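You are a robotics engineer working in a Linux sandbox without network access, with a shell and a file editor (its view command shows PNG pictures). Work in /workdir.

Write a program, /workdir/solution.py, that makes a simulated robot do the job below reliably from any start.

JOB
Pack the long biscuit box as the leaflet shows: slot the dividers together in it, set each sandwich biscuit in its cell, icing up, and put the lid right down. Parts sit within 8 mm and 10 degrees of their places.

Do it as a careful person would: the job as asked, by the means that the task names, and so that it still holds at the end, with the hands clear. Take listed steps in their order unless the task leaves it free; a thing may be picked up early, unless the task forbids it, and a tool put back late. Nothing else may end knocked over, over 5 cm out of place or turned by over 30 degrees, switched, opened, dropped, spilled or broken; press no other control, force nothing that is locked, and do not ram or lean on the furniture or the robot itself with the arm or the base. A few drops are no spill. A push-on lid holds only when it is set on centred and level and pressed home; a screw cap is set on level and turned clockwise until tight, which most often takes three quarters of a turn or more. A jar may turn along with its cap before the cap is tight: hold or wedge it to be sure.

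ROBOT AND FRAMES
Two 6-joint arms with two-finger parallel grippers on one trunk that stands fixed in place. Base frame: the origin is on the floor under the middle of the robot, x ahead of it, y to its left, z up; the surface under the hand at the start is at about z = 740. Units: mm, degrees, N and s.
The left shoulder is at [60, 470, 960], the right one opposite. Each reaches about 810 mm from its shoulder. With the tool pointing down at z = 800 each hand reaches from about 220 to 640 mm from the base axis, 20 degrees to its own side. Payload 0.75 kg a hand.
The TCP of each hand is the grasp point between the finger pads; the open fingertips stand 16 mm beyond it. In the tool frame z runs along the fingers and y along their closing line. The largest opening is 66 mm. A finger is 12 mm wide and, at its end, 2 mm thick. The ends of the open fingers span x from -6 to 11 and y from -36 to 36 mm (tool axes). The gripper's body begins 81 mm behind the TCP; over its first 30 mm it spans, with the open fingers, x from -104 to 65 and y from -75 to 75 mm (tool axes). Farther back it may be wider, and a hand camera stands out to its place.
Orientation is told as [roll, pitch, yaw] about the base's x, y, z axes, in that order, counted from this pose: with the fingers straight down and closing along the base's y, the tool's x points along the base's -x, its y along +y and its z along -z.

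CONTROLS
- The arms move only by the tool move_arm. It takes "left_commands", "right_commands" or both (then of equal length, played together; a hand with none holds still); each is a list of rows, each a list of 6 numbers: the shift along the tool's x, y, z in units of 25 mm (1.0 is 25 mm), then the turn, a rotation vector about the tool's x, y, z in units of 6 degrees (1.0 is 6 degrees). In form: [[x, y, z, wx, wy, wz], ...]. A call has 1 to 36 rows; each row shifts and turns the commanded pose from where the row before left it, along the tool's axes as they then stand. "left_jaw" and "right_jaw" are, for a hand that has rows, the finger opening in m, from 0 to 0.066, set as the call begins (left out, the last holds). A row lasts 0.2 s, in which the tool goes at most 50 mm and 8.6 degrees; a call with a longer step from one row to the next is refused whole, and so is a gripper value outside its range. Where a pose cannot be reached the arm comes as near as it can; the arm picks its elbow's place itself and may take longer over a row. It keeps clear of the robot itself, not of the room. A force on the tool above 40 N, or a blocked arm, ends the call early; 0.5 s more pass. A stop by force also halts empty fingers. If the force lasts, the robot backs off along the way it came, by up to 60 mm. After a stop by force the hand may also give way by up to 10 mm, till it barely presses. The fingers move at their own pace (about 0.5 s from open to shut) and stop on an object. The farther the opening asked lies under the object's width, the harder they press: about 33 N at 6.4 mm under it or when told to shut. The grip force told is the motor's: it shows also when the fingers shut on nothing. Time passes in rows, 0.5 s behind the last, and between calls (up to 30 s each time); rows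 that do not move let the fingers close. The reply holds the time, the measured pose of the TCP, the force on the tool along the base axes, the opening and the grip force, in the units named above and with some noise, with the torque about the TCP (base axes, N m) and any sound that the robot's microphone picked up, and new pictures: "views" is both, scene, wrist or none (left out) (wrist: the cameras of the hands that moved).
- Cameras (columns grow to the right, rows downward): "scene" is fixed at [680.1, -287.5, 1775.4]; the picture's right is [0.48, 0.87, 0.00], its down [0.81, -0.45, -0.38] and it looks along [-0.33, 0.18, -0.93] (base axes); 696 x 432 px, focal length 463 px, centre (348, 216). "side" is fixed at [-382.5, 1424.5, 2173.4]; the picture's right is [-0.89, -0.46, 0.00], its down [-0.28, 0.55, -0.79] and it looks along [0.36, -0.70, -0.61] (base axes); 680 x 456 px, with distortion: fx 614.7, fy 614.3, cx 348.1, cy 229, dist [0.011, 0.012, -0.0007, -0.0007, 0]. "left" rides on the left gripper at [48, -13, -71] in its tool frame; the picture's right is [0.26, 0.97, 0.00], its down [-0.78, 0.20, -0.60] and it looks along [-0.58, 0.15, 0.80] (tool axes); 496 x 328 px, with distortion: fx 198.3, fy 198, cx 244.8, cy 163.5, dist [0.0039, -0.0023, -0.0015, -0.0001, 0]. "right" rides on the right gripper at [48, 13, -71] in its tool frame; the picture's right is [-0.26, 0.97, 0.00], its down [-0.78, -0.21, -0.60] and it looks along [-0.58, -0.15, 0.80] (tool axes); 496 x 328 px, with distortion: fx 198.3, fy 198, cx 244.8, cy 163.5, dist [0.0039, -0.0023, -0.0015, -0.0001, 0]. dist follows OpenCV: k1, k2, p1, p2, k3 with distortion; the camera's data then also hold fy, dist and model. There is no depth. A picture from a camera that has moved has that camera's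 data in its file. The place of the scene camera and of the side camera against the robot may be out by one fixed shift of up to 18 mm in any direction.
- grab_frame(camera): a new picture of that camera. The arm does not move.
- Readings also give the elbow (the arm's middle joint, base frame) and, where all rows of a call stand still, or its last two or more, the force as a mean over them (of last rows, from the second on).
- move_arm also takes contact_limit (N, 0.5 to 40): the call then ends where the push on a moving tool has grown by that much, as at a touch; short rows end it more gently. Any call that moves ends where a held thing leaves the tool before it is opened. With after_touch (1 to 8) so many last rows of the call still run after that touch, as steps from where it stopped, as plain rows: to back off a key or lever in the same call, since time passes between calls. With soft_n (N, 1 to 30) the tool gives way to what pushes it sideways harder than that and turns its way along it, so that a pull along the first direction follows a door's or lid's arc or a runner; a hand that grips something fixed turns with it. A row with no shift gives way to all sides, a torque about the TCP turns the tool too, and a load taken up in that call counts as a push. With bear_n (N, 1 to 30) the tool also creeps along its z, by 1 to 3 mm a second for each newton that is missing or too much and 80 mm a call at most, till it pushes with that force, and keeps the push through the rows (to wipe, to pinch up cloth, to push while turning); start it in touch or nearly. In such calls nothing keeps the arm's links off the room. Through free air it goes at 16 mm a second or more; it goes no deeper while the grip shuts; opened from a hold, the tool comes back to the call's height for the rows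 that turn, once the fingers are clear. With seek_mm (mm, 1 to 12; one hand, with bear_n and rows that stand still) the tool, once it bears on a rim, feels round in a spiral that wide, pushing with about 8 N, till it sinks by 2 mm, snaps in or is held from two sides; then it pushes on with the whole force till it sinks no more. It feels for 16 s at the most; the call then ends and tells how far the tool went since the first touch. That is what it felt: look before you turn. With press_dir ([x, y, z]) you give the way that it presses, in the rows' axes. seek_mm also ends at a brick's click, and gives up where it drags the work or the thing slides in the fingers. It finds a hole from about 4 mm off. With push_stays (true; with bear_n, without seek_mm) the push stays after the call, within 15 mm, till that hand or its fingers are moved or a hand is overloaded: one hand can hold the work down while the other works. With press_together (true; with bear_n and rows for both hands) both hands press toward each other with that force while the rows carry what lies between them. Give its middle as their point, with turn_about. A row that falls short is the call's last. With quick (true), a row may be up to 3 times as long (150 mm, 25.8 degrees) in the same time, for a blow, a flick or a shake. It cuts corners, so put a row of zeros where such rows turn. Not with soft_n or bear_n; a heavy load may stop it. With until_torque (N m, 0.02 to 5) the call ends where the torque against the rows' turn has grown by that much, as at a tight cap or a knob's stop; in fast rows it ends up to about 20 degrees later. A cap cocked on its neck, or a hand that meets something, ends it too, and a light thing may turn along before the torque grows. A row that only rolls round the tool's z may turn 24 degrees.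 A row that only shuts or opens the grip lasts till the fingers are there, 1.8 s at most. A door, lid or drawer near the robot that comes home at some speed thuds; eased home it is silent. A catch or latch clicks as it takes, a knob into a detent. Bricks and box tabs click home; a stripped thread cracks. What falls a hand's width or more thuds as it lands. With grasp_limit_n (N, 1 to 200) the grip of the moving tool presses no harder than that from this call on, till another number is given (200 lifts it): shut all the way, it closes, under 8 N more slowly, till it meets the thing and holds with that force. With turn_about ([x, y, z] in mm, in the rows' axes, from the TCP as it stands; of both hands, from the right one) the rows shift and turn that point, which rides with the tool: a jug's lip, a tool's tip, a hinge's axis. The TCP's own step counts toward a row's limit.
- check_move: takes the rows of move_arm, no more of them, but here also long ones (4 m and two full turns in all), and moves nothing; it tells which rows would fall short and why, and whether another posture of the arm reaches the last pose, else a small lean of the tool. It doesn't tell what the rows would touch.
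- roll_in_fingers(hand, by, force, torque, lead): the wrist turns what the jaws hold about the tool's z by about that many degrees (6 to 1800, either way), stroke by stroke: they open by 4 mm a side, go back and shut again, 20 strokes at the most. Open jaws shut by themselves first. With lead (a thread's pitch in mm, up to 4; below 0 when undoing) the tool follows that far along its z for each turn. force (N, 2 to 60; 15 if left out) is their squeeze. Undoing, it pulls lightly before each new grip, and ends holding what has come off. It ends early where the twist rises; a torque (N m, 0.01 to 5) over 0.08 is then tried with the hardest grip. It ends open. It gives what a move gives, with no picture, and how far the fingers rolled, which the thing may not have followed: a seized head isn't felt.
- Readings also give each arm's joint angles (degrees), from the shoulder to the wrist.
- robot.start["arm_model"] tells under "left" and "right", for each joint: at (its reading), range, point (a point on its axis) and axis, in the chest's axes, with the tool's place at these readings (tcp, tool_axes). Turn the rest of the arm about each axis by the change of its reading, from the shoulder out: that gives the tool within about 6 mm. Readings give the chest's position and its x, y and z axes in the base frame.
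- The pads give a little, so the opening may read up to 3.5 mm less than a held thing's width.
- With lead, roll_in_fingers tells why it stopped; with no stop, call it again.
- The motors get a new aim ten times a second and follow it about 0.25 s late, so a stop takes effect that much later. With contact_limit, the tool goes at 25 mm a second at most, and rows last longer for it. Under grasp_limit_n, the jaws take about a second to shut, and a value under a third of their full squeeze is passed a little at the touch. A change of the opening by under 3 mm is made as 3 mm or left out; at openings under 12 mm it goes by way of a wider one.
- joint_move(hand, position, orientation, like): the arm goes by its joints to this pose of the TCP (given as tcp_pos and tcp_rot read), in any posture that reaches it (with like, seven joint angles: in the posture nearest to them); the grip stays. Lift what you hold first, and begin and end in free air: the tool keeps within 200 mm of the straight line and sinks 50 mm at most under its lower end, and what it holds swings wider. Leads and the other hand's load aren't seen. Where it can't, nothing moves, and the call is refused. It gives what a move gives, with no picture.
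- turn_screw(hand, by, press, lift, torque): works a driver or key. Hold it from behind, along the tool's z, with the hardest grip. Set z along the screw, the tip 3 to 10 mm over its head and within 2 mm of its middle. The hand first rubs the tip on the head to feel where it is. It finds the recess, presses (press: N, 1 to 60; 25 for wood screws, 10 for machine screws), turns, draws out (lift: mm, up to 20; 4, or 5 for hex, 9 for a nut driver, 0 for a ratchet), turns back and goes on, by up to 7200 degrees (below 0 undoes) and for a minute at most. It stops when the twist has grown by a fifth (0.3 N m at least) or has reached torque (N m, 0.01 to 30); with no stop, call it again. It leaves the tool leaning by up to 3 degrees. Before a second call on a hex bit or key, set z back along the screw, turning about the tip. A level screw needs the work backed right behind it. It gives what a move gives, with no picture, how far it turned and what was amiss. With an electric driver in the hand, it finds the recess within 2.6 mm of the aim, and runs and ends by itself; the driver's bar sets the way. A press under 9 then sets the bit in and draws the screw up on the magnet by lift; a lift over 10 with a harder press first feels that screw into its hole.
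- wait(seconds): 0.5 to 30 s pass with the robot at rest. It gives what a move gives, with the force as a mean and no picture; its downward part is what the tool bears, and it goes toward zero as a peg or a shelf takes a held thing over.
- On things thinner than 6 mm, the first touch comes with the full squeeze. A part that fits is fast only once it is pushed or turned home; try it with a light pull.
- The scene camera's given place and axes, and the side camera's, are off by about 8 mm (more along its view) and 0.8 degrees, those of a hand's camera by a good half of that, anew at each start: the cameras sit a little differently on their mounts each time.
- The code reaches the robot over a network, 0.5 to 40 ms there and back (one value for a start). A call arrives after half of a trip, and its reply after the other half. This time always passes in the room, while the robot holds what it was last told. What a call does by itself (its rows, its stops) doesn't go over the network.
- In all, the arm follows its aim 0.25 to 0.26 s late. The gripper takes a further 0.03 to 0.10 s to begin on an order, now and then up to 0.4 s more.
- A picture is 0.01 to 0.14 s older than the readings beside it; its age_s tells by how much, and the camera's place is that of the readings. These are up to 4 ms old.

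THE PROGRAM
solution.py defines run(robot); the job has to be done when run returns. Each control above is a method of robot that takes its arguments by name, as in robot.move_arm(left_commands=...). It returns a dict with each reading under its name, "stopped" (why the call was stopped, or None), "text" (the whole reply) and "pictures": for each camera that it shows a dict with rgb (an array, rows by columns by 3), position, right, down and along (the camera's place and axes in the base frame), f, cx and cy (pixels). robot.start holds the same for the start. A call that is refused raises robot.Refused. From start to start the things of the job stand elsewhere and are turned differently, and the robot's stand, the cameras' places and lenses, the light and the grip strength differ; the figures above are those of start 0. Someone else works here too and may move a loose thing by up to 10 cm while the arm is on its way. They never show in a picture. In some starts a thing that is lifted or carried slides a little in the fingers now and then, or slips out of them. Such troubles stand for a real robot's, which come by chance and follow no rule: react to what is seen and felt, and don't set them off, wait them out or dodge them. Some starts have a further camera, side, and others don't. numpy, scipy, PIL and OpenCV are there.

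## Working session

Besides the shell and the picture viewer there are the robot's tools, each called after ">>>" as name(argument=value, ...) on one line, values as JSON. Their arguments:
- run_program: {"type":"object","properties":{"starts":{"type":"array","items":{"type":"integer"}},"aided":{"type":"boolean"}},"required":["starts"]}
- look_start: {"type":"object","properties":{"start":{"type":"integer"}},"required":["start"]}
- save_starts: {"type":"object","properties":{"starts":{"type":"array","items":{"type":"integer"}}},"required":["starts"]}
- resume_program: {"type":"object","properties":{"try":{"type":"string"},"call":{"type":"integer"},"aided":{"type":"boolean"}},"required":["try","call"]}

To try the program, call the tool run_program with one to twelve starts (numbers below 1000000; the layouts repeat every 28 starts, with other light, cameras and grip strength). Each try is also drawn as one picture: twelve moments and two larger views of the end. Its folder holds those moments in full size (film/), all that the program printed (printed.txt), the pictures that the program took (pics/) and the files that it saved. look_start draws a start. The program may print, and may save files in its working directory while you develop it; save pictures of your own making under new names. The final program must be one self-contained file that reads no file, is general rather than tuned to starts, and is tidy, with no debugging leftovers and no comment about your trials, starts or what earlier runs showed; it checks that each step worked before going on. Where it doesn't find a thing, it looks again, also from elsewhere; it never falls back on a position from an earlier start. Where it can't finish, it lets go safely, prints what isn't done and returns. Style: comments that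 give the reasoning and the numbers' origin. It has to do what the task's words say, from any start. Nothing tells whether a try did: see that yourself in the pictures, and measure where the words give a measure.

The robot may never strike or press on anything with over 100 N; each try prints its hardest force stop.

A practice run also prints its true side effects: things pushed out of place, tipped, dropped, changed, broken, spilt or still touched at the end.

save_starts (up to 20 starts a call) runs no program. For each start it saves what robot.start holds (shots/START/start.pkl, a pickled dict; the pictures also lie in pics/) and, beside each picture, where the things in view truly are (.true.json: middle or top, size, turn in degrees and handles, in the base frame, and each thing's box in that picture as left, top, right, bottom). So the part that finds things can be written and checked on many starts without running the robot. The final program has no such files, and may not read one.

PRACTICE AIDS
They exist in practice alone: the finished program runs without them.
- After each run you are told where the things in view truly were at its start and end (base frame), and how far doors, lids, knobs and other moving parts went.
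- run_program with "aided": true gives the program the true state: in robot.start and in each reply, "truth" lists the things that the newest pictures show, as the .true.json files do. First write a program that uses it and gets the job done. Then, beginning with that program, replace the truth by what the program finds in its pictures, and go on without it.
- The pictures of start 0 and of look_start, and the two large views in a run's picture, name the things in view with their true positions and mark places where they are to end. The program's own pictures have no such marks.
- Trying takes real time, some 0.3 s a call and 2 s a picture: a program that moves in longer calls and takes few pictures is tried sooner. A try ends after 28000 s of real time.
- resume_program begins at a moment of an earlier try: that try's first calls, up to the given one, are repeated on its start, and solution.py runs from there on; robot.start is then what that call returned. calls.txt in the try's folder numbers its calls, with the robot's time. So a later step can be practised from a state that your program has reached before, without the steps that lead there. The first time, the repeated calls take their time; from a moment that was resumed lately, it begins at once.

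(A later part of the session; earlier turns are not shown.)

```bash
cd /workdir; ls; wc -l src/*.py; cat src/80_job.py
```

```text
__pycache__
pics
runs
shots
solution.py
src
src_nip
src_old1
src_v027
src_v028
src_v029
src_v046
start0
tools
v
   89 src/10_geometry.py
   35 src/20_arm.py
  275 src/30_vision.py
   51 src/40_hand.py
  125 src/50_things.py
  265 src/60_control.py
  327 src/70_table.py
  347 src/80_job.py
   69 src/90_run.py
 1583 total

# ---------------------------------------------------------------------------------------------
# Checking what has been packed.
# ---------------------------------------------------------------------------------------------

# How far a part may be from its seat: sideways, in height, tilted and turned. These lie inside the
# job's 8 mm and 10 degrees by what a picture may err. The lid may have pushed the box along.
LIMITS = {LONG: (4, 3.5, 1.8, 2), SHORT: (5, 4, 5, 7.5), LID: (25, 4, 2, 8),
          HEART: (7.5, 5, 8, 9), FLOWER: (7.5, 5, 8, 9), ROUND: (7.5, 5, 8, 16)}


def faults(kind, seat, found):
    error = inv(seat) @ found
    return np.abs([norm(error[:2, 3]), error[2, 3], tilt_of(error), yaw_of(error)]) > LIMITS[kind]


def examine(table, hand, part):
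    """Where a packed part lies in the box; None if it doesn't show. The hand's last picture serves
    first. A fault is believed only when a second view shows one too."""
    seen = []
    for yaw in (None, 0, 50, -50):
        if yaw is None or (table.overlook(hand, part.T[:3, 3], 200, yaw) and (part.kind is LID or table.see(hand, table.box))):
            found = table.measure(hand, part)
            if found is not None:
                seen.append(found)
                if len(seen) == 2 or not faults(part.kind, part.seat, found).any():
                    break
    return seen[-1] if seen else None


def glance(table, hand, box=True):
    """Looks down past the opened fingers."""
    hand.set_jaw(OPEN)
    hand.look()
    if box and not table.see(hand, table.box):
        table.see_box(hand)


def confirm(table, hand, part):
    """Makes sure that a part sits in its seat. One that doesn't counts as loose again."""
    found = examine(table, hand, part)
    # A swivelled divider narrows the cells beside it, which matters till they are filled.
    swivel = 4.5 if any(kind in BISCUITS and apart(seat, part.seat) < PITCH for kind, seat in undone(table)) else 7.5
    for _ in range(2 if part.kind is SHORT else 0):
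        if found is not None and not faults(SHORT, part.seat, found)[:3].any() and abs(yaw_of(found)) > swivel:
            square_up(table, part.seat)
            found = examine(table, table.right, part)
    if found is None:
        table.forget(part)
        raise Trouble(f"the {part.kind.name} doesn't show in its place")
    if faults(part.kind, part.seat, found).any():
        part.T, part.seat, part.level_doubt = table.box.T @ found, None, 2.0
        raise Trouble(f"the {part.kind.name} doesn't sit right")
    if part.kind is SHORT:
        part.T = table.box.T @ part.seat @ turn("z", yaw_of(found))


# ---------------------------------------------------------------------------------------------
# The dividers.
# ---------------------------------------------------------------------------------------------

# The pads square up a card between them, so it can only slide and turn in its own plane.
CARD_PLAY = (3, 0.4, 3, 0.5, 2, 0.5)
CARD_OPENING = 20.0
ASKEW = 23.0
# The greatest strain() at which the arm still steers a card into its slot.
EASY = 6.5
CARD_GRIPS = {LONG: [((lean / 15) ** 2, pinch(0, -100, CARD_HEIGHT - 8, 90, lean)) for lean in (0, 10, 20, 30)],
              SHORT: [((lean / 20) ** 2, pinch(-22 + lean / 6, 0, CARD_HEIGHT - 7, 0, lean)) for lean in range(0, 46, 5)]}


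def draw_box(table, draw):
    """Shifts the box, by the long divider in it."""
    hand = table.right
    _, grip = easiest(hand, CARD_GRIPS[LONG], table.box.T)
    table.approach(hand, table.box, shift(z=FLOOR) @ grip, CARD_OPENING)
    hand.shut()
    table.carry(hand, pose(draw) @ hand.T, pace=3, touching=True)
    hand.relax()
    hand.set_jaw(CARD_OPENING)
    table.rise(hand)
    table.see_box(hand)


def fetch_card(table, kind, seat):
    """The dividers stand on the mat to the right of the box, the short ones behind the long one."""
    hand = table.right
    cards = table.find(hand, kind, MAT, table.box.T[:2, 3] + (-30 if kind is LONG else 100, -330), 4)

    def plan(draw=(0, 0, 0)):
        """The easiest grip, were the box shifted by draw. A divider is the same from either end."""
        goal = pose(draw) @ table.box.T @ seat
        return cheapest((*easiest(hand, CARD_GRIPS[kind], T, goal, goal @ turn("z", ASKEW * (kind is SHORT))), card, T)
                        for card in cards for T in (card.T, card.T @ turn("z", 180)))

    if kind is SHORT and plan()[0] > EASY:
        # The slot lies out of easy reach, so the box is drawn just far enough toward the shoulder.
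        way = (SHOULDER[hand.side] - table.box.T[:3, 3]) * (1, 1, 0)
        draws = [far * way / norm(way) for far in (15, 25, 35, 42)]
        draw_box(table, next((draw for draw in draws if plan(draw)[0] < EASY - 0.5), draws[-1]))
    cost, grip, card, card.T = plan()
    if not np.isfinite(cost):
        raise Trouble(f"no grip reaches both the {kind.name} and its place")
    table.take(hand, card, grip, CARD_OPENING, (0.3, 4.0))


def insert_long(table, hand, seat):
    """The long divider has 1 mm of play all round, less than the arm's error over its length. So
    it is held near its right end, where the camera sees it, and its left end is dipped in first
    and slid into the corner, which then guides it."""
    def slanted(x, y, z, yaw, dip):
        return shift(x, y, z) @ about((0, -128, 0), turn("z", yaw) @ turn("x", -dip))

    # The fingers hide the far end, so against the box a picture tells little about the slant.
    play = np.multiply(CARD_PLAY, (1, 1, 1, 1, 0.1, 1))
    table.offer(hand, slanted(0, -8, RIM + 16, -1.5, 0), CARD_PLAY)
    table.put(hand, slanted(0, -8, RIM + 18, -1.5, 2), slanted(0, -8, RIM + 4, -1.5, 4.2), pace=4)
    table.put(hand, slanted(-1, -4, RIM + 4, 0, 4.2), slanted(-1, 1, RIM + 4, 0, 4.2), pace=2, touching=True)
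    table.inspect(hand, play)
    table.put(hand, slanted(-1, 1.2, RIM + 7, -0.2, 4.2), slanted(-1, 1.2, RIM - 7, -0.2, 3), pace=2, touching=True)
    table.inspect(hand, play)
    # Drawn back, the far end is free of the wall, where its friction would have a long lever.
    table.put(hand, slanted(0, -1.5, RIM - 10, 0, 3), shift(0, -1, -1) @ seat, pace=3, touching=True)
    if apply(inv(table.box.T) @ hand.held.T, (0, -100, 0))[2] > FLOOR + 4:
        raise Trouble("the long divider doesn't go down")
    return CARD_OPENING


def insert_short(table, hand, seat):
    """A short divider goes past the rim askew, which gives its ends 4 mm of room, and is then
    turned square, so that the walls centre it over the funnel of the long divider's slot."""
    y = seat[1, 3]
    table.offer(hand, flat(0, y, RIM + 14, ASKEW), CARD_PLAY)
    table.put(hand, flat(0, y, RIM + 3, ASKEW), pace=4)
    table.steady(hand, flat(0, y, RIM + 3, ASKEW), 1.5)
    table.put(hand, flat(0, y, RIM - 6, ASKEW), pace=3, touching=True)
    for _ in range(3):
        table.put(hand, flat(0, y, RIM - 8, 0), pace=10, touching=True)
        table.inspect(hand, CARD_PLAY)
        # The two slots meet 12 mm over the seat. The card sticks on the funnel, unless it is waggled.
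        table.put(hand, shift(z=15) @ seat, pace=2.5, touching=True)
        table.steady(hand, shift(z=15) @ seat, 1.2)
        table.put(hand, *(shift(0, aside, z) @ seat for aside, z in ((0, 11), (-2, 9), (2, 7), (-2, 5), (0, 3))),
                  pace=1.5, touching=True)
        if (inv(table.box.T @ seat) @ hand.held.T)[2, 3] < 7:
            table.put(hand, shift(z=-2) @ seat, pace=2.5, touching=True)
            return CARD_OPENING
    raise Trouble("the short divider doesn't go into its slot")


def square_up(table, seat):
    """A short divider can swivel in its slot. A pinch on its top edge, above the biscuits, sets it square."""
    hand = table.right
    _, grip = easiest(hand, CARD_GRIPS[SHORT], table.box.T @ seat)
    # Near the cells' corners the biscuits leave room for the fingertips.
    x, _, z = apply(grip, WEDGE[:4]).T
    table.approach(hand, table.box, shift(-14 - x.mean(), 0, CARD_HEIGHT - 4 - z.min()) @ seat @ grip, 17.0)
    hand.shut()
    hand.set_jaw(14.0)
    table.rise(hand)
    glance(table, hand)


# ---------------------------------------------------------------------------------------------
# The biscuits.
# ---------------------------------------------------------------------------------------------

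# Where the pads find two faces opposite each other: x, y and the tool's yaw.
HOLDS = {HEART: [(x, y, yaw + half) for half in (0, 180) for x, y, yaw in ((6.6, 0, 0), (2, -3.8, 44), (2, 3.8, -44))],
         FLOWER: [(0, 0, yaw) for yaw in range(30, 360, 60)],
         ROUND: [(0, 0, yaw) for yaw in range(0, 360, 15)]}
# Well under the 7 N that dent baked goods, as the fingers pass their limit at the touch.
GENTLE = 2.5
BISCUIT_PLAY = (3, 2, 2, 2, 3, 5)


def fall(kind, grip, place):
    """How far the opened fingers have to stay above their grip on a biscuit at this pose in the
    box, so that each clears the walls of the cell that it dips into by 1.2 mm."""
    edges = np.vstack([WEDGE[:4] + part * (WEDGE[4:] - WEDGE[:4]) for part in np.linspace(0, 0.7, 35)])
    height = 0.0
    for side in (1, -1):
        points = apply(place @ grip, on_finger(edges, side, breadth(kind, grip) + 3))
        x, y, _ = points[:4].mean(axis=0)
        middle = np.copysign(PITCH / 2, x), PITCH * np.clip(np.round(y / PITCH), -2, 2)
        top = np.where((np.abs(points[:, :2]) > (50, 126)).any(axis=1), RIM, FLOOR + CARD_HEIGHT)
        height = np.max(top - points[:, 2], where=(np.abs(points[:, :2] - middle) > 23.8).any(axis=1), initial=height)
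    return height


def biscuit_grips(kind, *places):
    """Grips on a biscuit, the dearer the less deep they get at these poses in the box. Leaning by
    over 35 degrees there, the hand's camera would hit the rim."""
    options = []
    for (x, y, yaw), lean in itertools.product(HOLDS[kind], range(0, 36 if places else 50, 7)):
        grip = pinch(x, y, BISCUIT_HEIGHT - 4, yaw, lean)
        options.append(((lean / 20) ** 2 + sum((fall(kind, grip, place) / 7) ** 2 for place in places), grip))
    return options


def in_box(table, thing):
    """A list of the thing's pose in the box, which is empty if it lies elsewhere."""
    return [inv(table.box.T) @ thing.T] if over(table.box, thing.T) else []


def take_biscuit(table, hand, biscuit, grip):
    width = breadth(biscuit.kind, grip)
    opening = width + 17
    for place in in_box(table, biscuit):
        # In a cell the fingers have just room, and only near the top.
        grip, opening = shift(z=min(fall(biscuit.kind, grip, place), 4)) @ grip, width + 4
    # A biscuit is soft, and gives by up to 8 mm.
    table.take(hand, biscuit, grip, opening, (width - 13, width + 4), GENTLE)


def take_stock(table):
    """Finds the biscuits on the tray to the left. They stand alike, so the hearts tell how all face."""
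    hearts = table.find(table.left, HEART, TRAY, SPOTS["left"][0], 4)
    table.front = np.median([yaw_of(heart.T) for heart in hearts])
    for yaw in (None, 0, 55, -55):
        wanted = {kind: sum(k is kind for k, _ in PLAN) - len(table.loose(kind)) for kind in BISCUITS}
        middle = np.mean([thing.T[:2, 3] for kind in BISCUITS for thing in table.loose(kind)], axis=0)
        if any(wanted.values()) and (yaw is None or table.overlook(table.left, (*middle, TABLE), 270, yaw)):
            for kind, most in wanted.items():
                table.spot(table.left, kind, TRAY, middle, most)
    # From afar, the flutes of a round biscuit are too fine to tell its turn.
    for biscuit in table.loose(ROUND):
        biscuit.T = flat(*biscuit.T[:3, 3], table.front)


def hand_over(table, biscuit, taker, options, goal):
    """Where no arm reaches both the biscuit and its cell, the other one sets it down half way."""
    giver = table.left if taker is table.right else table.right
    if table.spots is None:
        table.spots = table.clearing()
    spots = []
    for x, y, room in table.spots:
        S = shift(x, y, TABLE)
        # 40 mm are room for the open fingers beside a wall.
        if not any(over(thing, S, 40) if thing.kind in (BOX, LID) else apart(thing.T, S) < 62
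                   for thing in table.things if thing is not biscuit and thing.seat is None):
            far = max(norm(S[:2, 3] - shoulder[:2]) for shoulder in SHOULDER.values())
            spots.append(((max(32 - room, 0) / 4) ** 2 + (max(far - 530, 0) / 30) ** 2 + (max(265 - x, 0) / 12) ** 2, S))
    gives = biscuit_grips(biscuit.kind, *in_box(table, biscuit))
    gives, takes = ([option for option in grips if np.isfinite(hand.strain(T @ option[1]))] or grips
                    for hand, grips, T in ((giver, gives, biscuit.T), (taker, options, goal)))
    plans = [(np.inf, None, None)]
    for tried, (cost, spot) in enumerate(sorted(spots, key=lambda spot: spot[0])[:45:3]):
        if tried >= 3 and np.isfinite(cheapest(plans)[0]):
            break
        for rest in (spot @ turn("z", yaw) for yaw in range(-180, 180, 30)):
            giving, grip = easiest(giver, gives, biscuit.T, rest)
            plans.append((cost + giving + easiest(taker, takes, rest, goal)[0], grip, rest))
    _, grip, rest = cheapest(plans)
    if grip is None:
        table.spots = None
        raise Trouble("there is no room on the table to hand a biscuit over")
    take_biscuit(table, giver, biscuit, grip)
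    table.set_down(giver, rest, BISCUIT_PLAY)


def fetch_biscuit(table, kind, cell):
    if table.front is None:
        take_stock(table)
    loose = table.find(table.left, kind, TRAY, SPOTS["left"][0])
    # One that has gone astray in the box comes first, alone.
    loose = [thing for thing in loose if in_box(table, thing)][:1] or loose
    options, goal = biscuit_grips(kind, cell, *in_box(table, loose[0])), table.box.T @ cell
    plans = [(*easiest(hand, options, thing.T, goal), hand, thing) for hand in table.hands for thing in loose]
    # Other things being equal, the biscuits that the right arm can reach are kept for its cells.
    cost, grip, hand, biscuit = min(plans, key=lambda plan: plan[0] - plan[3].T[1, 3] / 300)
    if cost > (1e3 if in_box(table, biscuit) else 7):
        options = biscuit_grips(kind, cell)
        hand = min(table.hands, key=lambda hand: easiest(hand, options, goal)[0])
        biscuit = max(loose, key=lambda thing: apart(thing.T, pose(SHOULDER[hand.side])))
        hand_over(table, biscuit, hand, options, goal)
        _, grip = easiest(hand, options, biscuit.T, goal)
    take_biscuit(table, hand, biscuit, grip)


def insert_biscuit(table, hand, cell):
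    kind, above = hand.held.kind, shift(z=RIM) @ table.nudge @ cell
    table.offer(hand, shift(z=10) @ above, BISCUIT_PLAY)
    table.put(hand, above, pace=3)
    table.steady(hand, above, 1.2)
    grip, low = hand.grip, shift(z=fall(kind, inv(hand.grip), cell) + 0.5 - RIM) @ above
    table.put(hand, low, pace=4, touching=True)
    found, hand.grip = table.inspect(hand, BISCUIT_PLAY, box=False), grip
    if faults(kind, low, found)[1:3].any():
        # It has swivelled in the fingers, away from the wall. Set down, it stands level again.
        table.nudge = pose(np.r_[found[:2, 2], 0] * 3 / max(norm(found[:2, 2]), 0.15))
        table.set_down(hand, shift(z=2) @ hand.source)
        raise Trouble(f"the {kind.name} has caught on a wall")
    table.nudge = np.eye(4)
    return breadth(kind, inv(grip)) + 3


# ---------------------------------------------------------------------------------------------
# The lid.
# ---------------------------------------------------------------------------------------------

LID_PLAY = (4, 2, 3, 1.5, 3, 2)
# The bow is 46 mm long and 30 wide. It is best held by its ends, else by two of its corners.
LID_GRIPS = [(cost + (lean / 25) ** 2, pinch(0, 0, LID_HEIGHT + 7 + lean / 15, yaw, lean))
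             for yaw, cost in ((0, 0), (33, 2), (-33, 2)) for lean in range(0, 49, 4)]
# The opening beforehand, the widths between which the fingers have to stop, and their force.
BOW_GRIP = OPEN, (38, 60), 25.0


def fetch_lid(table, kind, seat):
    if not table.loose(LID) and LID not in table.lost:
        # A last look at everything, before it is covered.
        table.see_box(table.right)
        for part in table.packed():
            confirm(table, table.right, part)
    lid = table.find(table.right, LID, TABLE, table.box.T[:2, 3] + (150, 0))[0]

    def plan(*places):
        return cheapest((*easiest(hand, LID_GRIPS, lid.T, table.box.T @ place), hand, table.box.T @ place)
                        for hand in table.hands for place in places)

    if plan(seat)[0] > 4 and not in_box(table, lid):
        # A grip that reaches so far is a poor one for fitting the lid: it is laid across the box first.
        _, grip, hand, rest = plan(*(flat(0, 0, RIM, yaw) for yaw in (-55, -40, -25, 25, 40, 55)))
        table.take(hand, lid, grip, *BOW_GRIP)
        table.set_down(hand, rest, LID_PLAY)
    _, grip, hand, _ = plan(seat)
    table.take(hand, lid, grip, *BOW_GRIP)


def insert_lid(table, hand, seat):
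    """The lid has 1.5 mm of play, so one corner is hooked over the box's corner first and drawn
    against it; the rest then comes down square."""
    def hooked(out, z, slant):
        return shift(-out, -out, z) @ about((-57, -135, 0), turn("x", 1.7 * slant) @ turn("y", -4 * slant))

    table.offer(hand, hooked(5, RIM + 12, 0), LID_PLAY)
    table.put(hand, hooked(5, RIM + 12, 1), hooked(5, RIM + 2, 1), pace=3)
    table.inspect(hand, LID_PLAY)
    table.put(hand, hooked(5, RIM + 5, 1), hooked(5, RIM - 6, 1), pace=2.5, touching=True)
    table.put(hand, hooked(-2.5, RIM - 6, 1), pace=2, touching=True)
    table.put(hand, hooked(-1.5, RIM - 8, 0), pace=2, touching=True)
    # Aimed 6 mm too deep, the soft arm presses it home with some 6 N.
    table.put(hand, shift(z=-6) @ seat, pace=2, touching=True)
    if faults(LID, seat, table.inspect(hand, LID_PLAY, box=False))[1:3].any():
        raise Trouble("the lid doesn't go down")
    return OPEN
```

```bash
cd /workdir; cat src/60_control.py src/70_table.py
```

```text
# ---------------------------------------------------------------------------------------------
# Moving and looking with one arm.
# ---------------------------------------------------------------------------------------------

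FULL_STRETCH = 604.0
JOINT_RANGE = np.array([(-175, 175), (-104, 70), (2, 178), (-175, 175), (-105, 126), (-175, 175)])
PARK = {"left": flat(300, 420, 960, 0) @ DOWN, "right": flat(320, -440, 960, 0) @ DOWN}
# The robot keeps knuckles and camera off its own bench, which check_move puts at x = 171.
BENCH_EDGE, BENCH_TOP = 176.0, 865.0
HAND_CORNERS = [(x, y, -30) for x in (-25, 25) for y in (-59, 59)] + [(65, -20, -81), (65, 20, -81)]
# Friction lets each joint trail its aim by about this much, either way, and the arm sags. At the
# shoulder both grow with the reach; these are the values at 480 mm.
TRAIL = np.array([0.2, 0.72, 0.4, 0.12, 0.12, 0.28])
SAG = np.array([0.0, -1.0, -0.4, 0.0, -0.1, 0.0])
LEAST_STEP = np.array([0.05, 0.1, 0.1, 0.15, 0.15, 0.15])
# The true joint angles differ from the read ones by a fixed part and a part that varies with the
# posture (standard deviations, degrees).
FIXED_ERROR = np.array([0.7, 0.7, 0.7, 3.0, 3.0, 3.0])
VARYING_ERROR = np.array([0.15, 0.3, 0.3, 0.6, 0.6, 0.6])


class Trouble(Exception):
    """A step didn't work."""


def between(side, A, B, part):
    """A pose on the way from A to B. The wrist goes straight, so it stays within reach, and the
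    hand turns the way round that the last joint allows."""
    wrists, yaws, leans = [], [], []
    for T in (A, B):
        q = joints(side, T)
        wrists.append(T[:3, 3] - WRIST_TO_TCP * T[:3, 2])
        yaws.append(q[0] - q[5] + wrap(yaw_of(T @ DOWN) - q[0] + q[5]))
        leans.append(unstep(turn("z", -yaws[-1]) @ T @ DOWN) * (0, 0, 0, 1, 1, 1))
    wrist, yaw, lean, height = ((1 - part) * a + part * b for a, b in (wrists, yaws, leans, (A[2, 3], B[2, 3])))
    T = turn("z", yaw) @ step(lean) @ DOWN
    T[:3, 3] = *(wrist + WRIST_TO_TCP * T[:3, 2])[:2], height
    return T


class Hand:
    """One arm. Poses given to it and told by it are true ones, as far as it has learnt them."""

    def __init__(self, robot, side):
        self.robot, self.side = robot, side
        self.unlearn()
        self.sag = SAG
        self.mount = self.view = None
        self.held = self.grip = self.width = self.source = None
        self.note(robot.start)
        self.anchor(joints(side, PARK[side]))

    def unlearn(self):
        """Knows nothing yet of the joints' error: its fixed part, its present value and its spread."""
        self.fixed, self.offset, self.spread, self.seen_at = None, np.zeros(6), np.diag(FIXED_ERROR ** 2), None

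    def note(self, reply):
        self.reply = reply
        angles = Rotation.from_euler("xyz", reply[self.side + "_tcp_rot"], degrees=True)
        self.read = pose(reply[self.side + "_tcp_pos"], angles.as_matrix()) @ DOWN
        self.q = joints(self.side, self.read)
        self.opening, self.squeeze = reply[self.side + "_opening"], reply[self.side + "_grip_force"]

    @property
    def T(self):
        return forward(self.side, self.q + self.offset)

    def reaches(self, T, margin=0.0):
        """Whether the arm can take a pose, with a margin in mm or, at most of the joints, in degrees."""
        q, corners = joints(self.side, T), apply(T, HAND_CORNERS)
        spare = 2 + margin * np.array([1, 0.2, 1, 1, 1, 1])
        return (stretch(self.side, T) < FULL_STRETCH - margin and q[4] > 5
                and ((corners[:, 0] > BENCH_EDGE + margin) | (corners[:, 2] > BENCH_TOP + margin)).all()
                and (np.abs(q - JOINT_RANGE.mean(axis=1)) < np.ptp(JOINT_RANGE, axis=1) / 2 - spare).all())

    def load(self, T):
        return np.array([1, apart(T, pose(SHOULDER[self.side])) / 480, 1, 1, 1, 1])

    def idle(self):
        """The aim at which the arm rests where it is."""
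        return self.q + self.load(self.read) * self.sag

    def anchor(self, aim):
        """Rows count from the commanded pose, which no reading tells and which slowly strays from
        their sum. A move by the joints, in free air, makes it known."""
        T = forward(self.side, aim) @ DOWN
        angles = Rotation.from_matrix(T[:3, :3]).as_euler("xyz", degrees=True)
        self.note(self.robot.joint_move(hand=self.side, position=T[:3, 3].tolist(), orientation=angles.tolist(),
                                        like=self.reply[self.side + "_joint angles"]))
        self.aim = aim

    def play(self, aims, jaw=None, **options):
        """Sends a row for each of these joint aims. Tells whether they all ran."""
        rows = []
        for a, b in zip([self.aim] + aims, aims):
            whole = unstep(inv(forward(self.side, a)) @ forward(self.side, b))
            parts = np.linspace(0, 1, int(max(norm(whole[:3]) / 48, norm(whole[3:]) / 8)) + 2)
            poses = [forward(self.side, a + part * (b - a)) for part in parts]
            rows += [(unstep(inv(A) @ B) / (25, 25, 25, 6, 6, 6)).tolist() for A, B in zip(poses, poses[1:])]
        if jaw is not None:
            options[self.side + "_jaw"] = jaw / 1000
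        for first in range(0, len(rows), 36):
            self.note(self.robot.move_arm(**{self.side + "_commands": rows[first:first + 36]}, **options))
            if self.reply["stopped"]:
                # The robot then aims to stay where it has got to.
                self.aim = self.idle()
                return False
        self.aim = aims[-1]
        return True

    def move(self, *goals, pace=30.0, touching=False, jaw=None):
        """Goes through the goals at up to pace mm a row, each joint aimed ahead by its trail."""
        path, A = [], self.T
        for B in goals:
            if not self.reaches(B):
                raise Trouble(f"the {self.side} arm can't reach {B[:3, 3].round()}")
            probe = [between(self.side, A, B, part) for part in np.linspace(0, 1, 13)]
            moves = np.array([unstep(inv(a) @ b) for a, b in zip(probe, probe[1:])])
            rows = 12 * max(norm(moves[:, :3]).max() / pace, norm(moves[:, 3:]).max() / min(pace / 4, 6.0))
            parts = np.linspace(0, 1, int(rows) + 2)[1:]
            if B is goals[-1]:
                # A joint that is eased to rest ends the same way behind its aim each time.
                parts = np.r_[parts[:-1], 1 - parts[0] * np.array([0.4, 0.12, 0.0])]
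            path += [between(self.side, A, B, part) for part in parts]
            A = B
        track = np.array([self.q] + [joints(self.side, T) - self.offset for T in path])
        ways = np.zeros_like(track)
        for j in range(6):
            # Between its turning points a joint goes one way. One that has next to no way to go is
            # aimed at the middle of its play, where it stays put.
            steps = np.diff(track[:, j])
            turns = np.r_[0, np.flatnonzero(steps[1:] * steps[:-1] <= 0) + 1, len(steps)]
            for a, b in zip(turns, turns[1:]):
                if abs(track[b, j] - track[a, j]) > LEAST_STEP[j]:
                    ways[a + 1:b + 1, j] = np.sign(steps[a])
        done = self.play([q + self.load(T) * (self.sag + way * TRAIL) for q, way, T in zip(track[1:], ways[1:], path)], jaw)
        if done and not touching:
            # Each move ends with a millimetre or so of chance error, so only part of a miss is learnt.
            self.sag = np.clip(self.sag + 0.3 * (track[-1] - self.q), SAG - 1, SAG + 1)
            done = norm(self.T[:3, 3] - A[:3, 3]) < 15
        return done

    def settle(self, T, within, points=((0, 0, TIP),), tries=6):
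        """Comes down on T again and again, till some points of the tool rest close enough to their places.

        A small step alone would stick or overshoot; a run-up from above repeats to half a millimetre.
        """
        for _ in range(tries):
            miss = apply(self.T, points) - apply(T, points)
            if norm(miss[:, :2]).max() < within and np.abs(miss[:, 2]).max() < 2 * within + 0.3:
                break
            self.move(shift(z=5) @ T, T, pace=2.5)

    def relax(self):
        """Aims each joint within its friction of where it is, so that the arm presses on nothing."""
        play = 0.7 * self.load(self.read) * TRAIL
        self.play([np.clip(self.aim, self.idle() - play, self.idle() + play)])

    def wait(self, seconds):
        self.note(self.robot.wait(seconds=seconds))

    def set_jaw(self, opening, **options):
        self.play([self.aim] * 2, opening, **options)

    def shut(self, force=200.0):
        """Shuts the fingers, which hunt for their limit for up to two seconds. Each order drives them
        a step further into a soft thing, so it is repeated only while they hardly press."""
        for _ in range(3):
            self.set_jaw(0.0, grasp_limit_n=force)
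            self.wait(2.0)
            if self.squeeze > 0.8:
                break

    def holds(self):
        """Fingers that have lost their thing go on shutting."""
        return self.opening > 0.5 * self.width

    def strain(self, T):
        """How awkward a pose is: near full stretch, near the end of the roll, or with the wrist
        straight, where its two rolls work against each other."""
        if not self.reaches(T, 7):
            return np.inf
        q = joints(self.side, T)
        return ((max(stretch(self.side, T) - 545, 0) / 25) ** 2 + (q[5] / 130) ** 4 + (q[3] / 70) ** 2
                + (max(30 - q[4], 0) / 10) ** 2)

    def look(self):
        """A new picture. What was learnt of the arm's error in another posture fades."""
        self.play([self.aim], views="wrist")
        view = self.view = View(self.reply["pictures"][self.side])
        if self.mount is None:
            mount, share = find_mount(view, inv(self.read) @ view.T, self.opening)
            if share < 0.7:
                return None
            self.mount = mount
        if self.seen_at is not None:
            keep = np.exp(-norm(self.q - self.seen_at) / 30)
            if self.fixed is not None:
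                self.offset = self.fixed + keep * (self.offset - self.fixed)
                self.spread = keep ** 2 * self.spread[:6, :6]
            self.spread[:6, :6] += np.diag(2 * (1 - keep ** 2) * VARYING_ERROR ** 2 + 0.03 ** 2)
        self.seen_at = self.q
        view.T = self.T @ self.mount
        hide_fingers(view, self.mount, self.opening)
        return view

    def locate(self, thing, T, others, doubt, least):
        """Measures, in the last picture, a thing that stands about at T, and the arm's own error
        with it. doubt tells how far its x, y, z and yaw may be out; None goes on from the last
        measurement of a thing that has stayed put. Tells whether the least share of it showed."""
        prior = self.spread if doubt is None else block_diag(self.spread[:6, :6], np.diag(doubt) ** 2)
        root = np.linalg.cholesky(prior)
        # Close up, the box's own walls may not fix its place along them; the dividers' tops do.
        cards = [other for other in others if thing.kind is BOX and other.seat is not None and other.kind in (LONG, SHORT)]
        matched = [(thing.kind.shape, thing.T)] + [(card.kind.shape.crest(), card.T) for card in cards]
        passive = [(other.kind.shape, other.T) for other in others if other not in cards]

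        def seen(v, shapes):
            x = root @ v
            U = inv(forward(self.side, self.q + self.offset + x[:6]) @ self.mount) @ T @ flat(*x[6:]) @ inv(thing.T)
            return [(shape, U @ place) for shape, place in shapes]

        def covers(v):
            return seen(v, passive) + ([(self.held.kind.shape, inv(self.mount) @ self.grip)] if self.held else [])

        reaches = (20, 14, 9, 5, 3, 2) if thing.kind.radius > 30 else (14, 9, 5, 3, 2)
        fit = None
        # A long thing's sides fit well even where its ends don't, so a poor fit is tried from farther along.
        for along in (0, -16, 16) if thing.kind.radius > 100 and doubt is not None else (0,):
            if fit is None or fit.share < 0.8:
                trial = fit_outline(self.view, lambda v: seen(v, matched), np.ones(10), covers, reaches,
                                    np.linalg.solve(root, along * np.eye(10)[7]))
                fit = trial if fit is None or trial.share > fit.share + 0.05 else fit
        # A fit that has to bend the arm by over 4.5 standard deviations lies on the wrong edges.
        if fit.share < least or fit.matched < max(25, 48 * least) or norm(fit.x[:10 if doubt is None else 6]) > 4.5:
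            return False
        x = root @ fit.x
        self.spread = root @ np.linalg.inv(np.eye(10) + fit.information) @ root.T
        self.offset = self.offset + x[:6]
        self.view.T = self.T @ self.mount
        thing.T = T @ flat(*x[6:])
        return True

    def locate_held(self, others, doubt):
        """Measures, in the last picture, how the held thing sits in the fingers. doubt is the play
        that a grip leaves it; in case it has slid, a much wider play is tried as well."""
        covers = [(other.kind.shape, inv(self.view.T) @ other.T) for other in others]
        kind = self.held.kind
        # A biscuit is soft: it shows as narrow as the opening, and a little longer for that.
        narrow = min(self.opening / breadth(kind, inv(self.grip)), 1) if kind in BISCUITS else 1
        squash = about(self.grip[:3, 3] * (1, 0, 1), np.diag([narrow ** -0.3, narrow, 1, 1]))

        def grip(x):
            return about((0, 0, TIP), step(x)) @ self.grip

        near, far = (fit_outline(self.view, lambda x: [(kind.shape, inv(self.mount) @ squash @ grip(x))],
                                 np.multiply(doubt, wider), lambda x: covers, reaches)
                     for wider, reaches in ((1, (12, 8, 5, 3, 2)), (4, (30, 24, 18, 12, 8, 5, 3, 2))))
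        fit = far if far.share > max(near.share + 0.15, 0.6) and far.matched > near.matched + 3 else near
        # Much of the outline may be lost in the hand's shadow or against a like colour.
        if fit.share < 0.3 or fit.matched < 8:
            return False
        self.grip = grip(fit.x)
        self.held.T = self.T @ self.grip
        return True

# ---------------------------------------------------------------------------------------------
# Finding things, taking them and carrying them.
# ---------------------------------------------------------------------------------------------

# Spots to look at in a search. A picture from 300 mm covers some 200 mm ahead and 500 mm across.
SPOTS = {"left": [(x, y) for x in (450, 300, 600) for y in (190, -50, 420)],
         "right": [(x, y) for x in (420, 560, 280) for y in (-130, -430, 50)]}
# Nothing of the job stands higher than the box, so all is carried over this level.
CLEAR = TABLE + RIM + 14
OPEN = 66.0


def pinch(x, y, z, yaw, lean):
    """A tool pose whose pads, 4 mm above their tips, meet at a point. A lean about the closing
    line draws the wrist back to the camera's side and leaves the pads upright."""
< truncated lines 282-326 >
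...g)
        self.lost[thing.kind] = thing.T[:2, 3]

    def carry(self, hand, *goals, **how):
        """Moves, and makes sure that the arm got through and still holds what it held."""
        done = hand.move(*goals, **how)
        stop = hand.reply["stopped"] or "it is held back"
        if hand.held:
            thing = hand.held
            thing.T = hand.T @ hand.grip
            if not done:
                hand.wait(1.5)
            if not hand.holds():
                hand.held = None
                self.forget(thing)
                raise Trouble(f"the {thing.kind.name} has slipped out of the fingers")
        if not done:
            raise Trouble(f"the {hand.side} arm has stopped short: {stop}")

    def rise(self, hand):
        """Lifts the fingertips, and what they hold, straight up over everything."""
        for attempt in range(3):
            low = apply(hand.T, (0, 0, TIP))[2]
            if hand.held:
                low = min(low, apply(hand.T @ hand.grip, hand.held.kind.shape.corners)[:, 2].min())
            if low < CLEAR - 5:
                if attempt:
                    # So far behind its aim, the arm isn't aimed where it is thought to be.
                    hand.aim = hand.idle()
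                self.carry(hand, shift(z=CLEAR - low) @ hand.T, pace=8, touching=True)

    def park(self, hand):
        if apart(hand.T, PARK[hand.side]) > 30:
            self.rise(hand)
            self.carry(hand, PARK[hand.side], pace=45)

    def travel(self, hand, T):
        """Goes to T over everything, with the other hand out of the way. Empty fingers open wide."""
        self.park(self.left if hand is self.right else self.right)
        self.rise(hand)
        self.carry(hand, T, pace=25 if hand.held else 45, jaw=None if hand.held else OPEN)

    def overlook(self, hand, point, distance=300.0, yaw=0.0):
        """Shows a point to the hand's camera, 18 degrees off the fingers' line, where they hide nothing."""
        ray = np.array([-np.sin(np.radians(18)), 0, np.cos(np.radians(18))])
        options = []
        for turned, lean in itertools.product(range(-90, 91, 15), range(-10, 50, 5)):
            T = turn("z", yaw + turned) @ turn("y", -lean) @ DOWN @ pose((-48, 0, 71) - distance * ray)
            options.append(((turned / 45) ** 2 + (lean / 20) ** 2, T))
        cost, T = easiest(hand, options, pose(point), lift=0)
        if np.isfinite(cost):
            self.travel(hand, pose(point) @ T)
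            return hand.look()

    def taken(self, kind, T, sought=None):
        """Whether a thing of this kind is already known at T."""
        return any(other.kind is kind and other is not sought and apart(other.T, T) < 20 for other in self.things)

    def candidates(self, view, kind, base, middle, radius, sought=None):
        """search(), without the places of the other things that are known."""
        found = []
        for score, T in search(view, kind, base, middle, radius):
            # Box and lid are both pink frames, but only the lid has a white ribbon across it.
            ribbon = sample(view.share("card"), view.pixels(apply(T, [(x, 0, LID_HEIGHT) for x in range(-40, 41, 5)])))
            mistaken = kind in (BOX, LID) and (ribbon.mean() > 0.6) != (kind is LID)
            if kind is SHORT and over(self.box, T, 10):
                # In the box, only what stands across its middle part isn't a piece of the long divider.
                place = inv(self.box.T) @ T
                mistaken = abs(wrap(yaw_of(place), 180)) > 45 or abs(place[1, 3]) > 2 * PITCH
            # Till the arms are calibrated, a picture is laid flat at a wrong slant and matches less well.
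            if score > (0.5 if self.box else 0.3) and not mistaken and not self.taken(kind, T, sought):
                found.append(T)
        return found

    def spot(self, hand, kind, base, middle, most=1, astray=False):
        """Adds the things of a kind that the hand's last picture shows well to those known.
        One that has gone astray may lie on the table, on tray or mat, or at any height in the box."""
        found = []
        for T in self.candidates(hand.view, kind, base, middle, 200)[:most + 3]:
            level_doubt = 0.5 if not astray else 8.0 if over(self.box, T, 10) else 3.0
            thing = Thing(kind, facing(kind, T, self.front or 0), level_doubt)
            # The shaded foot of a short divider may blend into the mat.
            least = 0.56 if kind is SHORT else 0.72
            if (len(found) < most and hand.view.shows(hand.view.pixels(apply(T, kind.shape.points))).mean() > 0.7
                    and hand.locate(thing, thing.T, self.around(thing), (25, 25, level_doubt, 10), least)
                    and not self.taken(thing.kind, thing.T)):
                self.things.append(thing)
                found.append(thing)
        return found

    def find(self, hand, kind, base, near, most=1):
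        """The loose things of a kind, or the one that has got lost, which may lie at any height.
        Looks near a point from three sides, and then all over the table, till such a thing shows."""
        found, bases, astray = self.loose(kind), [base], kind in self.lost
        if astray:
            near, found, bases = self.lost.pop(kind), [], [base, TABLE + RIM - 10]
            hand = self.left if near[1] > 0 else self.right
        spots = sorted(SPOTS[hand.side], key=lambda spot: norm(np.array(spot) - near))
        # No two searches in a row look from the same side.
        self.searches += not found
        for spot, yaw in [(near, 0), (near, 55), (near, -55)] + [(spot, 0) for spot in spots]:
            if not found and self.overlook(hand, (*spot, TABLE), yaw=yaw + 20 * (self.searches % 3 - 1)):
                for base in bases:
                    found = found or self.spot(hand, kind, base, spot, most, astray)
        if not found:
            if astray and over(self.box, shift(*near)):
                # Nothing may be packed on top of it.
                self.lost[kind] = near
            raise Trouble(f"no {kind.name} is to be seen")
        return found

    def see(self, hand, thing):
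        """Measures a thing in the hand's last picture: where it was, or else somewhere near."""
        before, doubt = thing.T, (15, 15, thing.level_doubt, 10)
        # Seen edge on, little more of a divider shows than its top.
        found = hand.locate(thing, before, self.around(thing), doubt, 0.4 if thing.kind is SHORT else 0.5)
        if not found:
            for T in self.candidates(hand.view, thing.kind, before[2, 3], before[:2, 3], thing.kind.radius, thing)[:3]:
                found = found or hand.locate(thing, facing(thing.kind, T, yaw_of(before)), self.around(thing), doubt, 0.65)
        # A fit may slip by one flute of a round biscuit.
        thing.T = facing(thing.kind, thing.T, yaw_of(before))
        if found and thing is self.box:
            for part in self.packed():
                part.T = thing.T @ inv(before) @ part.T
        return found

    def see_box(self, hand):
        """Looks for the box from farther off, and from more than one side if need be."""
        near = self.box.T[:2, 3]
        for offset, yaw in (((0, 0), 0), ((0, 0), 45), ((0, 0), -45), ((70, 0), 0), ((-70, 0), 0)):
            if self.overlook(hand, (*(near + offset), TABLE), 280, yaw) and self.see(hand, self.box):
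                return
        raise Trouble("the box isn't to be seen")

    def calibrate(self, hand, near):
        """Learns an arm's fixed error from views of the box, which is level and of known size."""
        self.things.clear()
        hand.unlearn()
        box, views = self.find(hand, BOX, TABLE, near)[0], 0
        for y, distance, yaw in ((0, 230, 0), (60, 200, -45), (-60, 200, 45), (0, 280, 20), (0, 260, -20)):
            if views < 3 and self.overlook(hand, apply(box.T, (0, y, RIM)), distance, yaw):
                views += hand.locate(box, box.T, [], None, 0.55)
        if views < 2:
            raise Trouble(f"the box doesn't show clearly to the {hand.side} camera")
        hand.fixed = hand.offset
        return box

    def get_bearings(self):
        """Calibrates both arms. An error at the waist can't be told from the place of the box, so
        the two waists are turned till both arms agree on that place."""
        right = self.calibrate(self.right, SPOTS["right"][0])
        left = self.box = self.calibrate(self.left, right.T[:2, 3])
        levers = [np.cross((0, 0, 1), box.T[:3, 3] - SHOULDER[side])[:2] for box, side in ((left, "left"), (right, "right"))]
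        turns = np.degrees(np.linalg.solve(np.c_[levers[0], -levers[1]], (right.T - left.T)[:2, 3]))
        # A greater difference than the waists can have means that the box was moved in between.
        if np.abs(turns).max() < 3.5 * FIXED_ERROR[0]:
            for hand, angle in zip((self.left, self.right), turns):
                hand.fixed = hand.offset = hand.offset + (angle, 0, 0, 0, 0, 0)
            self.box.T = about(SHOULDER["left"], turn("z", turns[0])) @ left.T

    def approach(self, hand, thing, grip, opening):
        """Brings the fingers, at this opening, to a pose on a thing that is measured just before."""
        first = thing.T
        self.rise(hand)
        with contextlib.suppress(hand.robot.Refused):
            hand.anchor(hand.idle())
        for _ in range(3):
            before = thing.T
            self.travel(hand, shift(z=32) @ before @ grip)
            if not (hand.look() and self.see(hand, thing)):
                if thing is self.box:
                    self.see_box(hand)
                else:
                    self.forget(thing)
                raise Trouble(f"the {thing.kind.name} isn't where it was")
            if apart(before, thing.T) < 8 and abs(wrap(yaw_of(before) - yaw_of(thing.T))) < 8:
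                break
        if apart(first, thing.T) > 40:
            raise Trouble(f"the {thing.kind.name} has been moved")
        T = thing.T @ grip
        self.carry(hand, shift(z=16) @ T, pace=5, jaw=opening)
        hand.settle(shift(z=16) @ T, 1.0)
        self.carry(hand, T, pace=3, touching=True)
        if hand.T[2, 3] > T[2, 3] + 5:
            raise Trouble(f"the fingers don't get down to the {thing.kind.name}")
        hand.settle(T, 1.5, tries=2)

    def take(self, hand, thing, grip, opening, widths, force=200.0):
        """Grips a thing and lifts it. The fingers must stop between the two widths."""
        self.approach(hand, thing, grip, opening)
        hand.shut(force)
        if not widths[0] < hand.opening < widths[1]:
            hand.set_jaw(opening)
            raise Trouble(f"the fingers have missed the {thing.kind.name}")
        hand.held, hand.grip, hand.width, hand.source = thing, inv(grip), hand.opening, thing.T
        self.rise(hand)

    def put(self, hand, *places, **how):
        """Carries the held thing through these poses in the box's frame."""
        self.carry(hand, *(self.box.T @ place @ inv(hand.grip) for place in places), **how)

    def steady(self, hand, place, within):
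        """settle() for the held thing's outermost points, at a pose in the box's frame."""
        hand.settle(self.box.T @ place @ inv(hand.grip), within, apply(hand.grip, hand.held.kind.shape.corners))

    def inspect(self, hand, doubt, box=True):
        """Measures the held thing and the box in one picture; gives the one's pose in the other."""
        if not (hand.look() and hand.locate_held(self.around(hand.held), doubt)):
            raise Trouble(f"the {hand.held.kind.name} doesn't show in the fingers")
        if box and not self.see(hand, self.box):
            self.see_box(hand)
            raise Trouble("the box isn't where it was")
        hand.held.T = hand.T @ hand.grip
        return inv(self.box.T) @ hand.held.T

    def offer(self, hand, place, doubt):
        """Brings the held thing to a pose over the box, and measures both from there."""
        for _ in range(4):
            self.travel(hand, self.box.T @ place @ inv(hand.grip))
            if norm(unstep(inv(place) @ self.inspect(hand, doubt))) < 7:
                return
        raise Trouble("the box doesn't stay put")

    def let_go(self, hand, opening, rest):
        """Opens the fingers and draws them out. The thing is taken to have come to rest at rest."""
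        # An arm that still pressed would spring forward as the grip opens.
        hand.relax()
        hand.set_jaw(opening)
        hand.held.T, hand.held = rest, None
        self.rise(hand)

    def set_down(self, hand, rest, doubt=None):
        """Sets the held thing down at a pose in the open; with a doubt, it is measured first."""
        self.travel(hand, shift(z=max(CLEAR - rest[2, 3], 14)) @ rest @ inv(hand.grip))
        if doubt and hand.look():
            hand.locate_held(self.around(hand.held), doubt)
        self.carry(hand, shift(z=0.5) @ rest @ inv(hand.grip), pace=4, touching=True)
        self.let_go(hand, min(hand.width + 20, OPEN), rest)

    def measure(self, hand, part):
        """The pose in the box's frame, tilted or not, of a packed part that lies in its seat or
        somewhat above it; None if it doesn't show so in the hand's last picture."""
        box = inv(hand.view.T) @ self.box.T
        covers = [(other.kind.shape, inv(hand.view.T) @ other.T) for other in self.around(part)]
        guesses = [part.seat, shift(z=10) @ part.seat]
        if part.kind is SHORT:
            guesses += [part.seat @ turn("z", angle) for angle in (-12, 12)]
        fits = [fit_outline(hand.view, lambda x: [(part.kind.shape, box @ guess @ step(x))],
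                            (3, 3, 2, 2, 2, 5), lambda x: covers, (9, 5, 3, 2)) for guess in guesses]
        # The seat is the likeliest, so another guess has to fit clearly better.
        best = int(np.argmax([fit.share - 0.1 * (i > 0) for i, fit in enumerate(fits)]))
        return guesses[best] @ step(fits[best].x) if fits[best].share > 0.5 and fits[best].matched > 15 else None

    def clearing(self):
        """Spots of bare table before the box. Each hand looks, as glare and shadow move with it."""
        x, y = np.meshgrid(np.arange(140, 520, 2.0), np.arange(-180, 180, 2.0), indexing="ij")
        bare = np.zeros(x.shape, bool)
        for hand in self.hands:
            view = self.overlook(hand, (self.box.T[0, 3] - 110, 0, TABLE), 280)
            if view:
                pixels = view.pixels(np.stack([x, y, 0 * x + TABLE], axis=-1))
                wood = view.shows(pixels) & (sample(view.share("wood"), pixels) > 0.5)
                lit = sample(view.smooth, pixels).max(axis=-1)
                # The floor beyond the edge is brown too, but lies in the dark.
                bare |= wood & (lit > 0.5 * np.percentile(np.r_[lit[wood], 0], 80))
        room = 2 * cv2.distanceTransform(np.pad(cv2.medianBlur(bare.astype(np.uint8), 5), 1), cv2.DIST_L2, 5)[1:-1, 1:-1]
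        return np.stack([x, y, room], axis=-1)[::5, ::5][room[::5, ::5] > 20]
```

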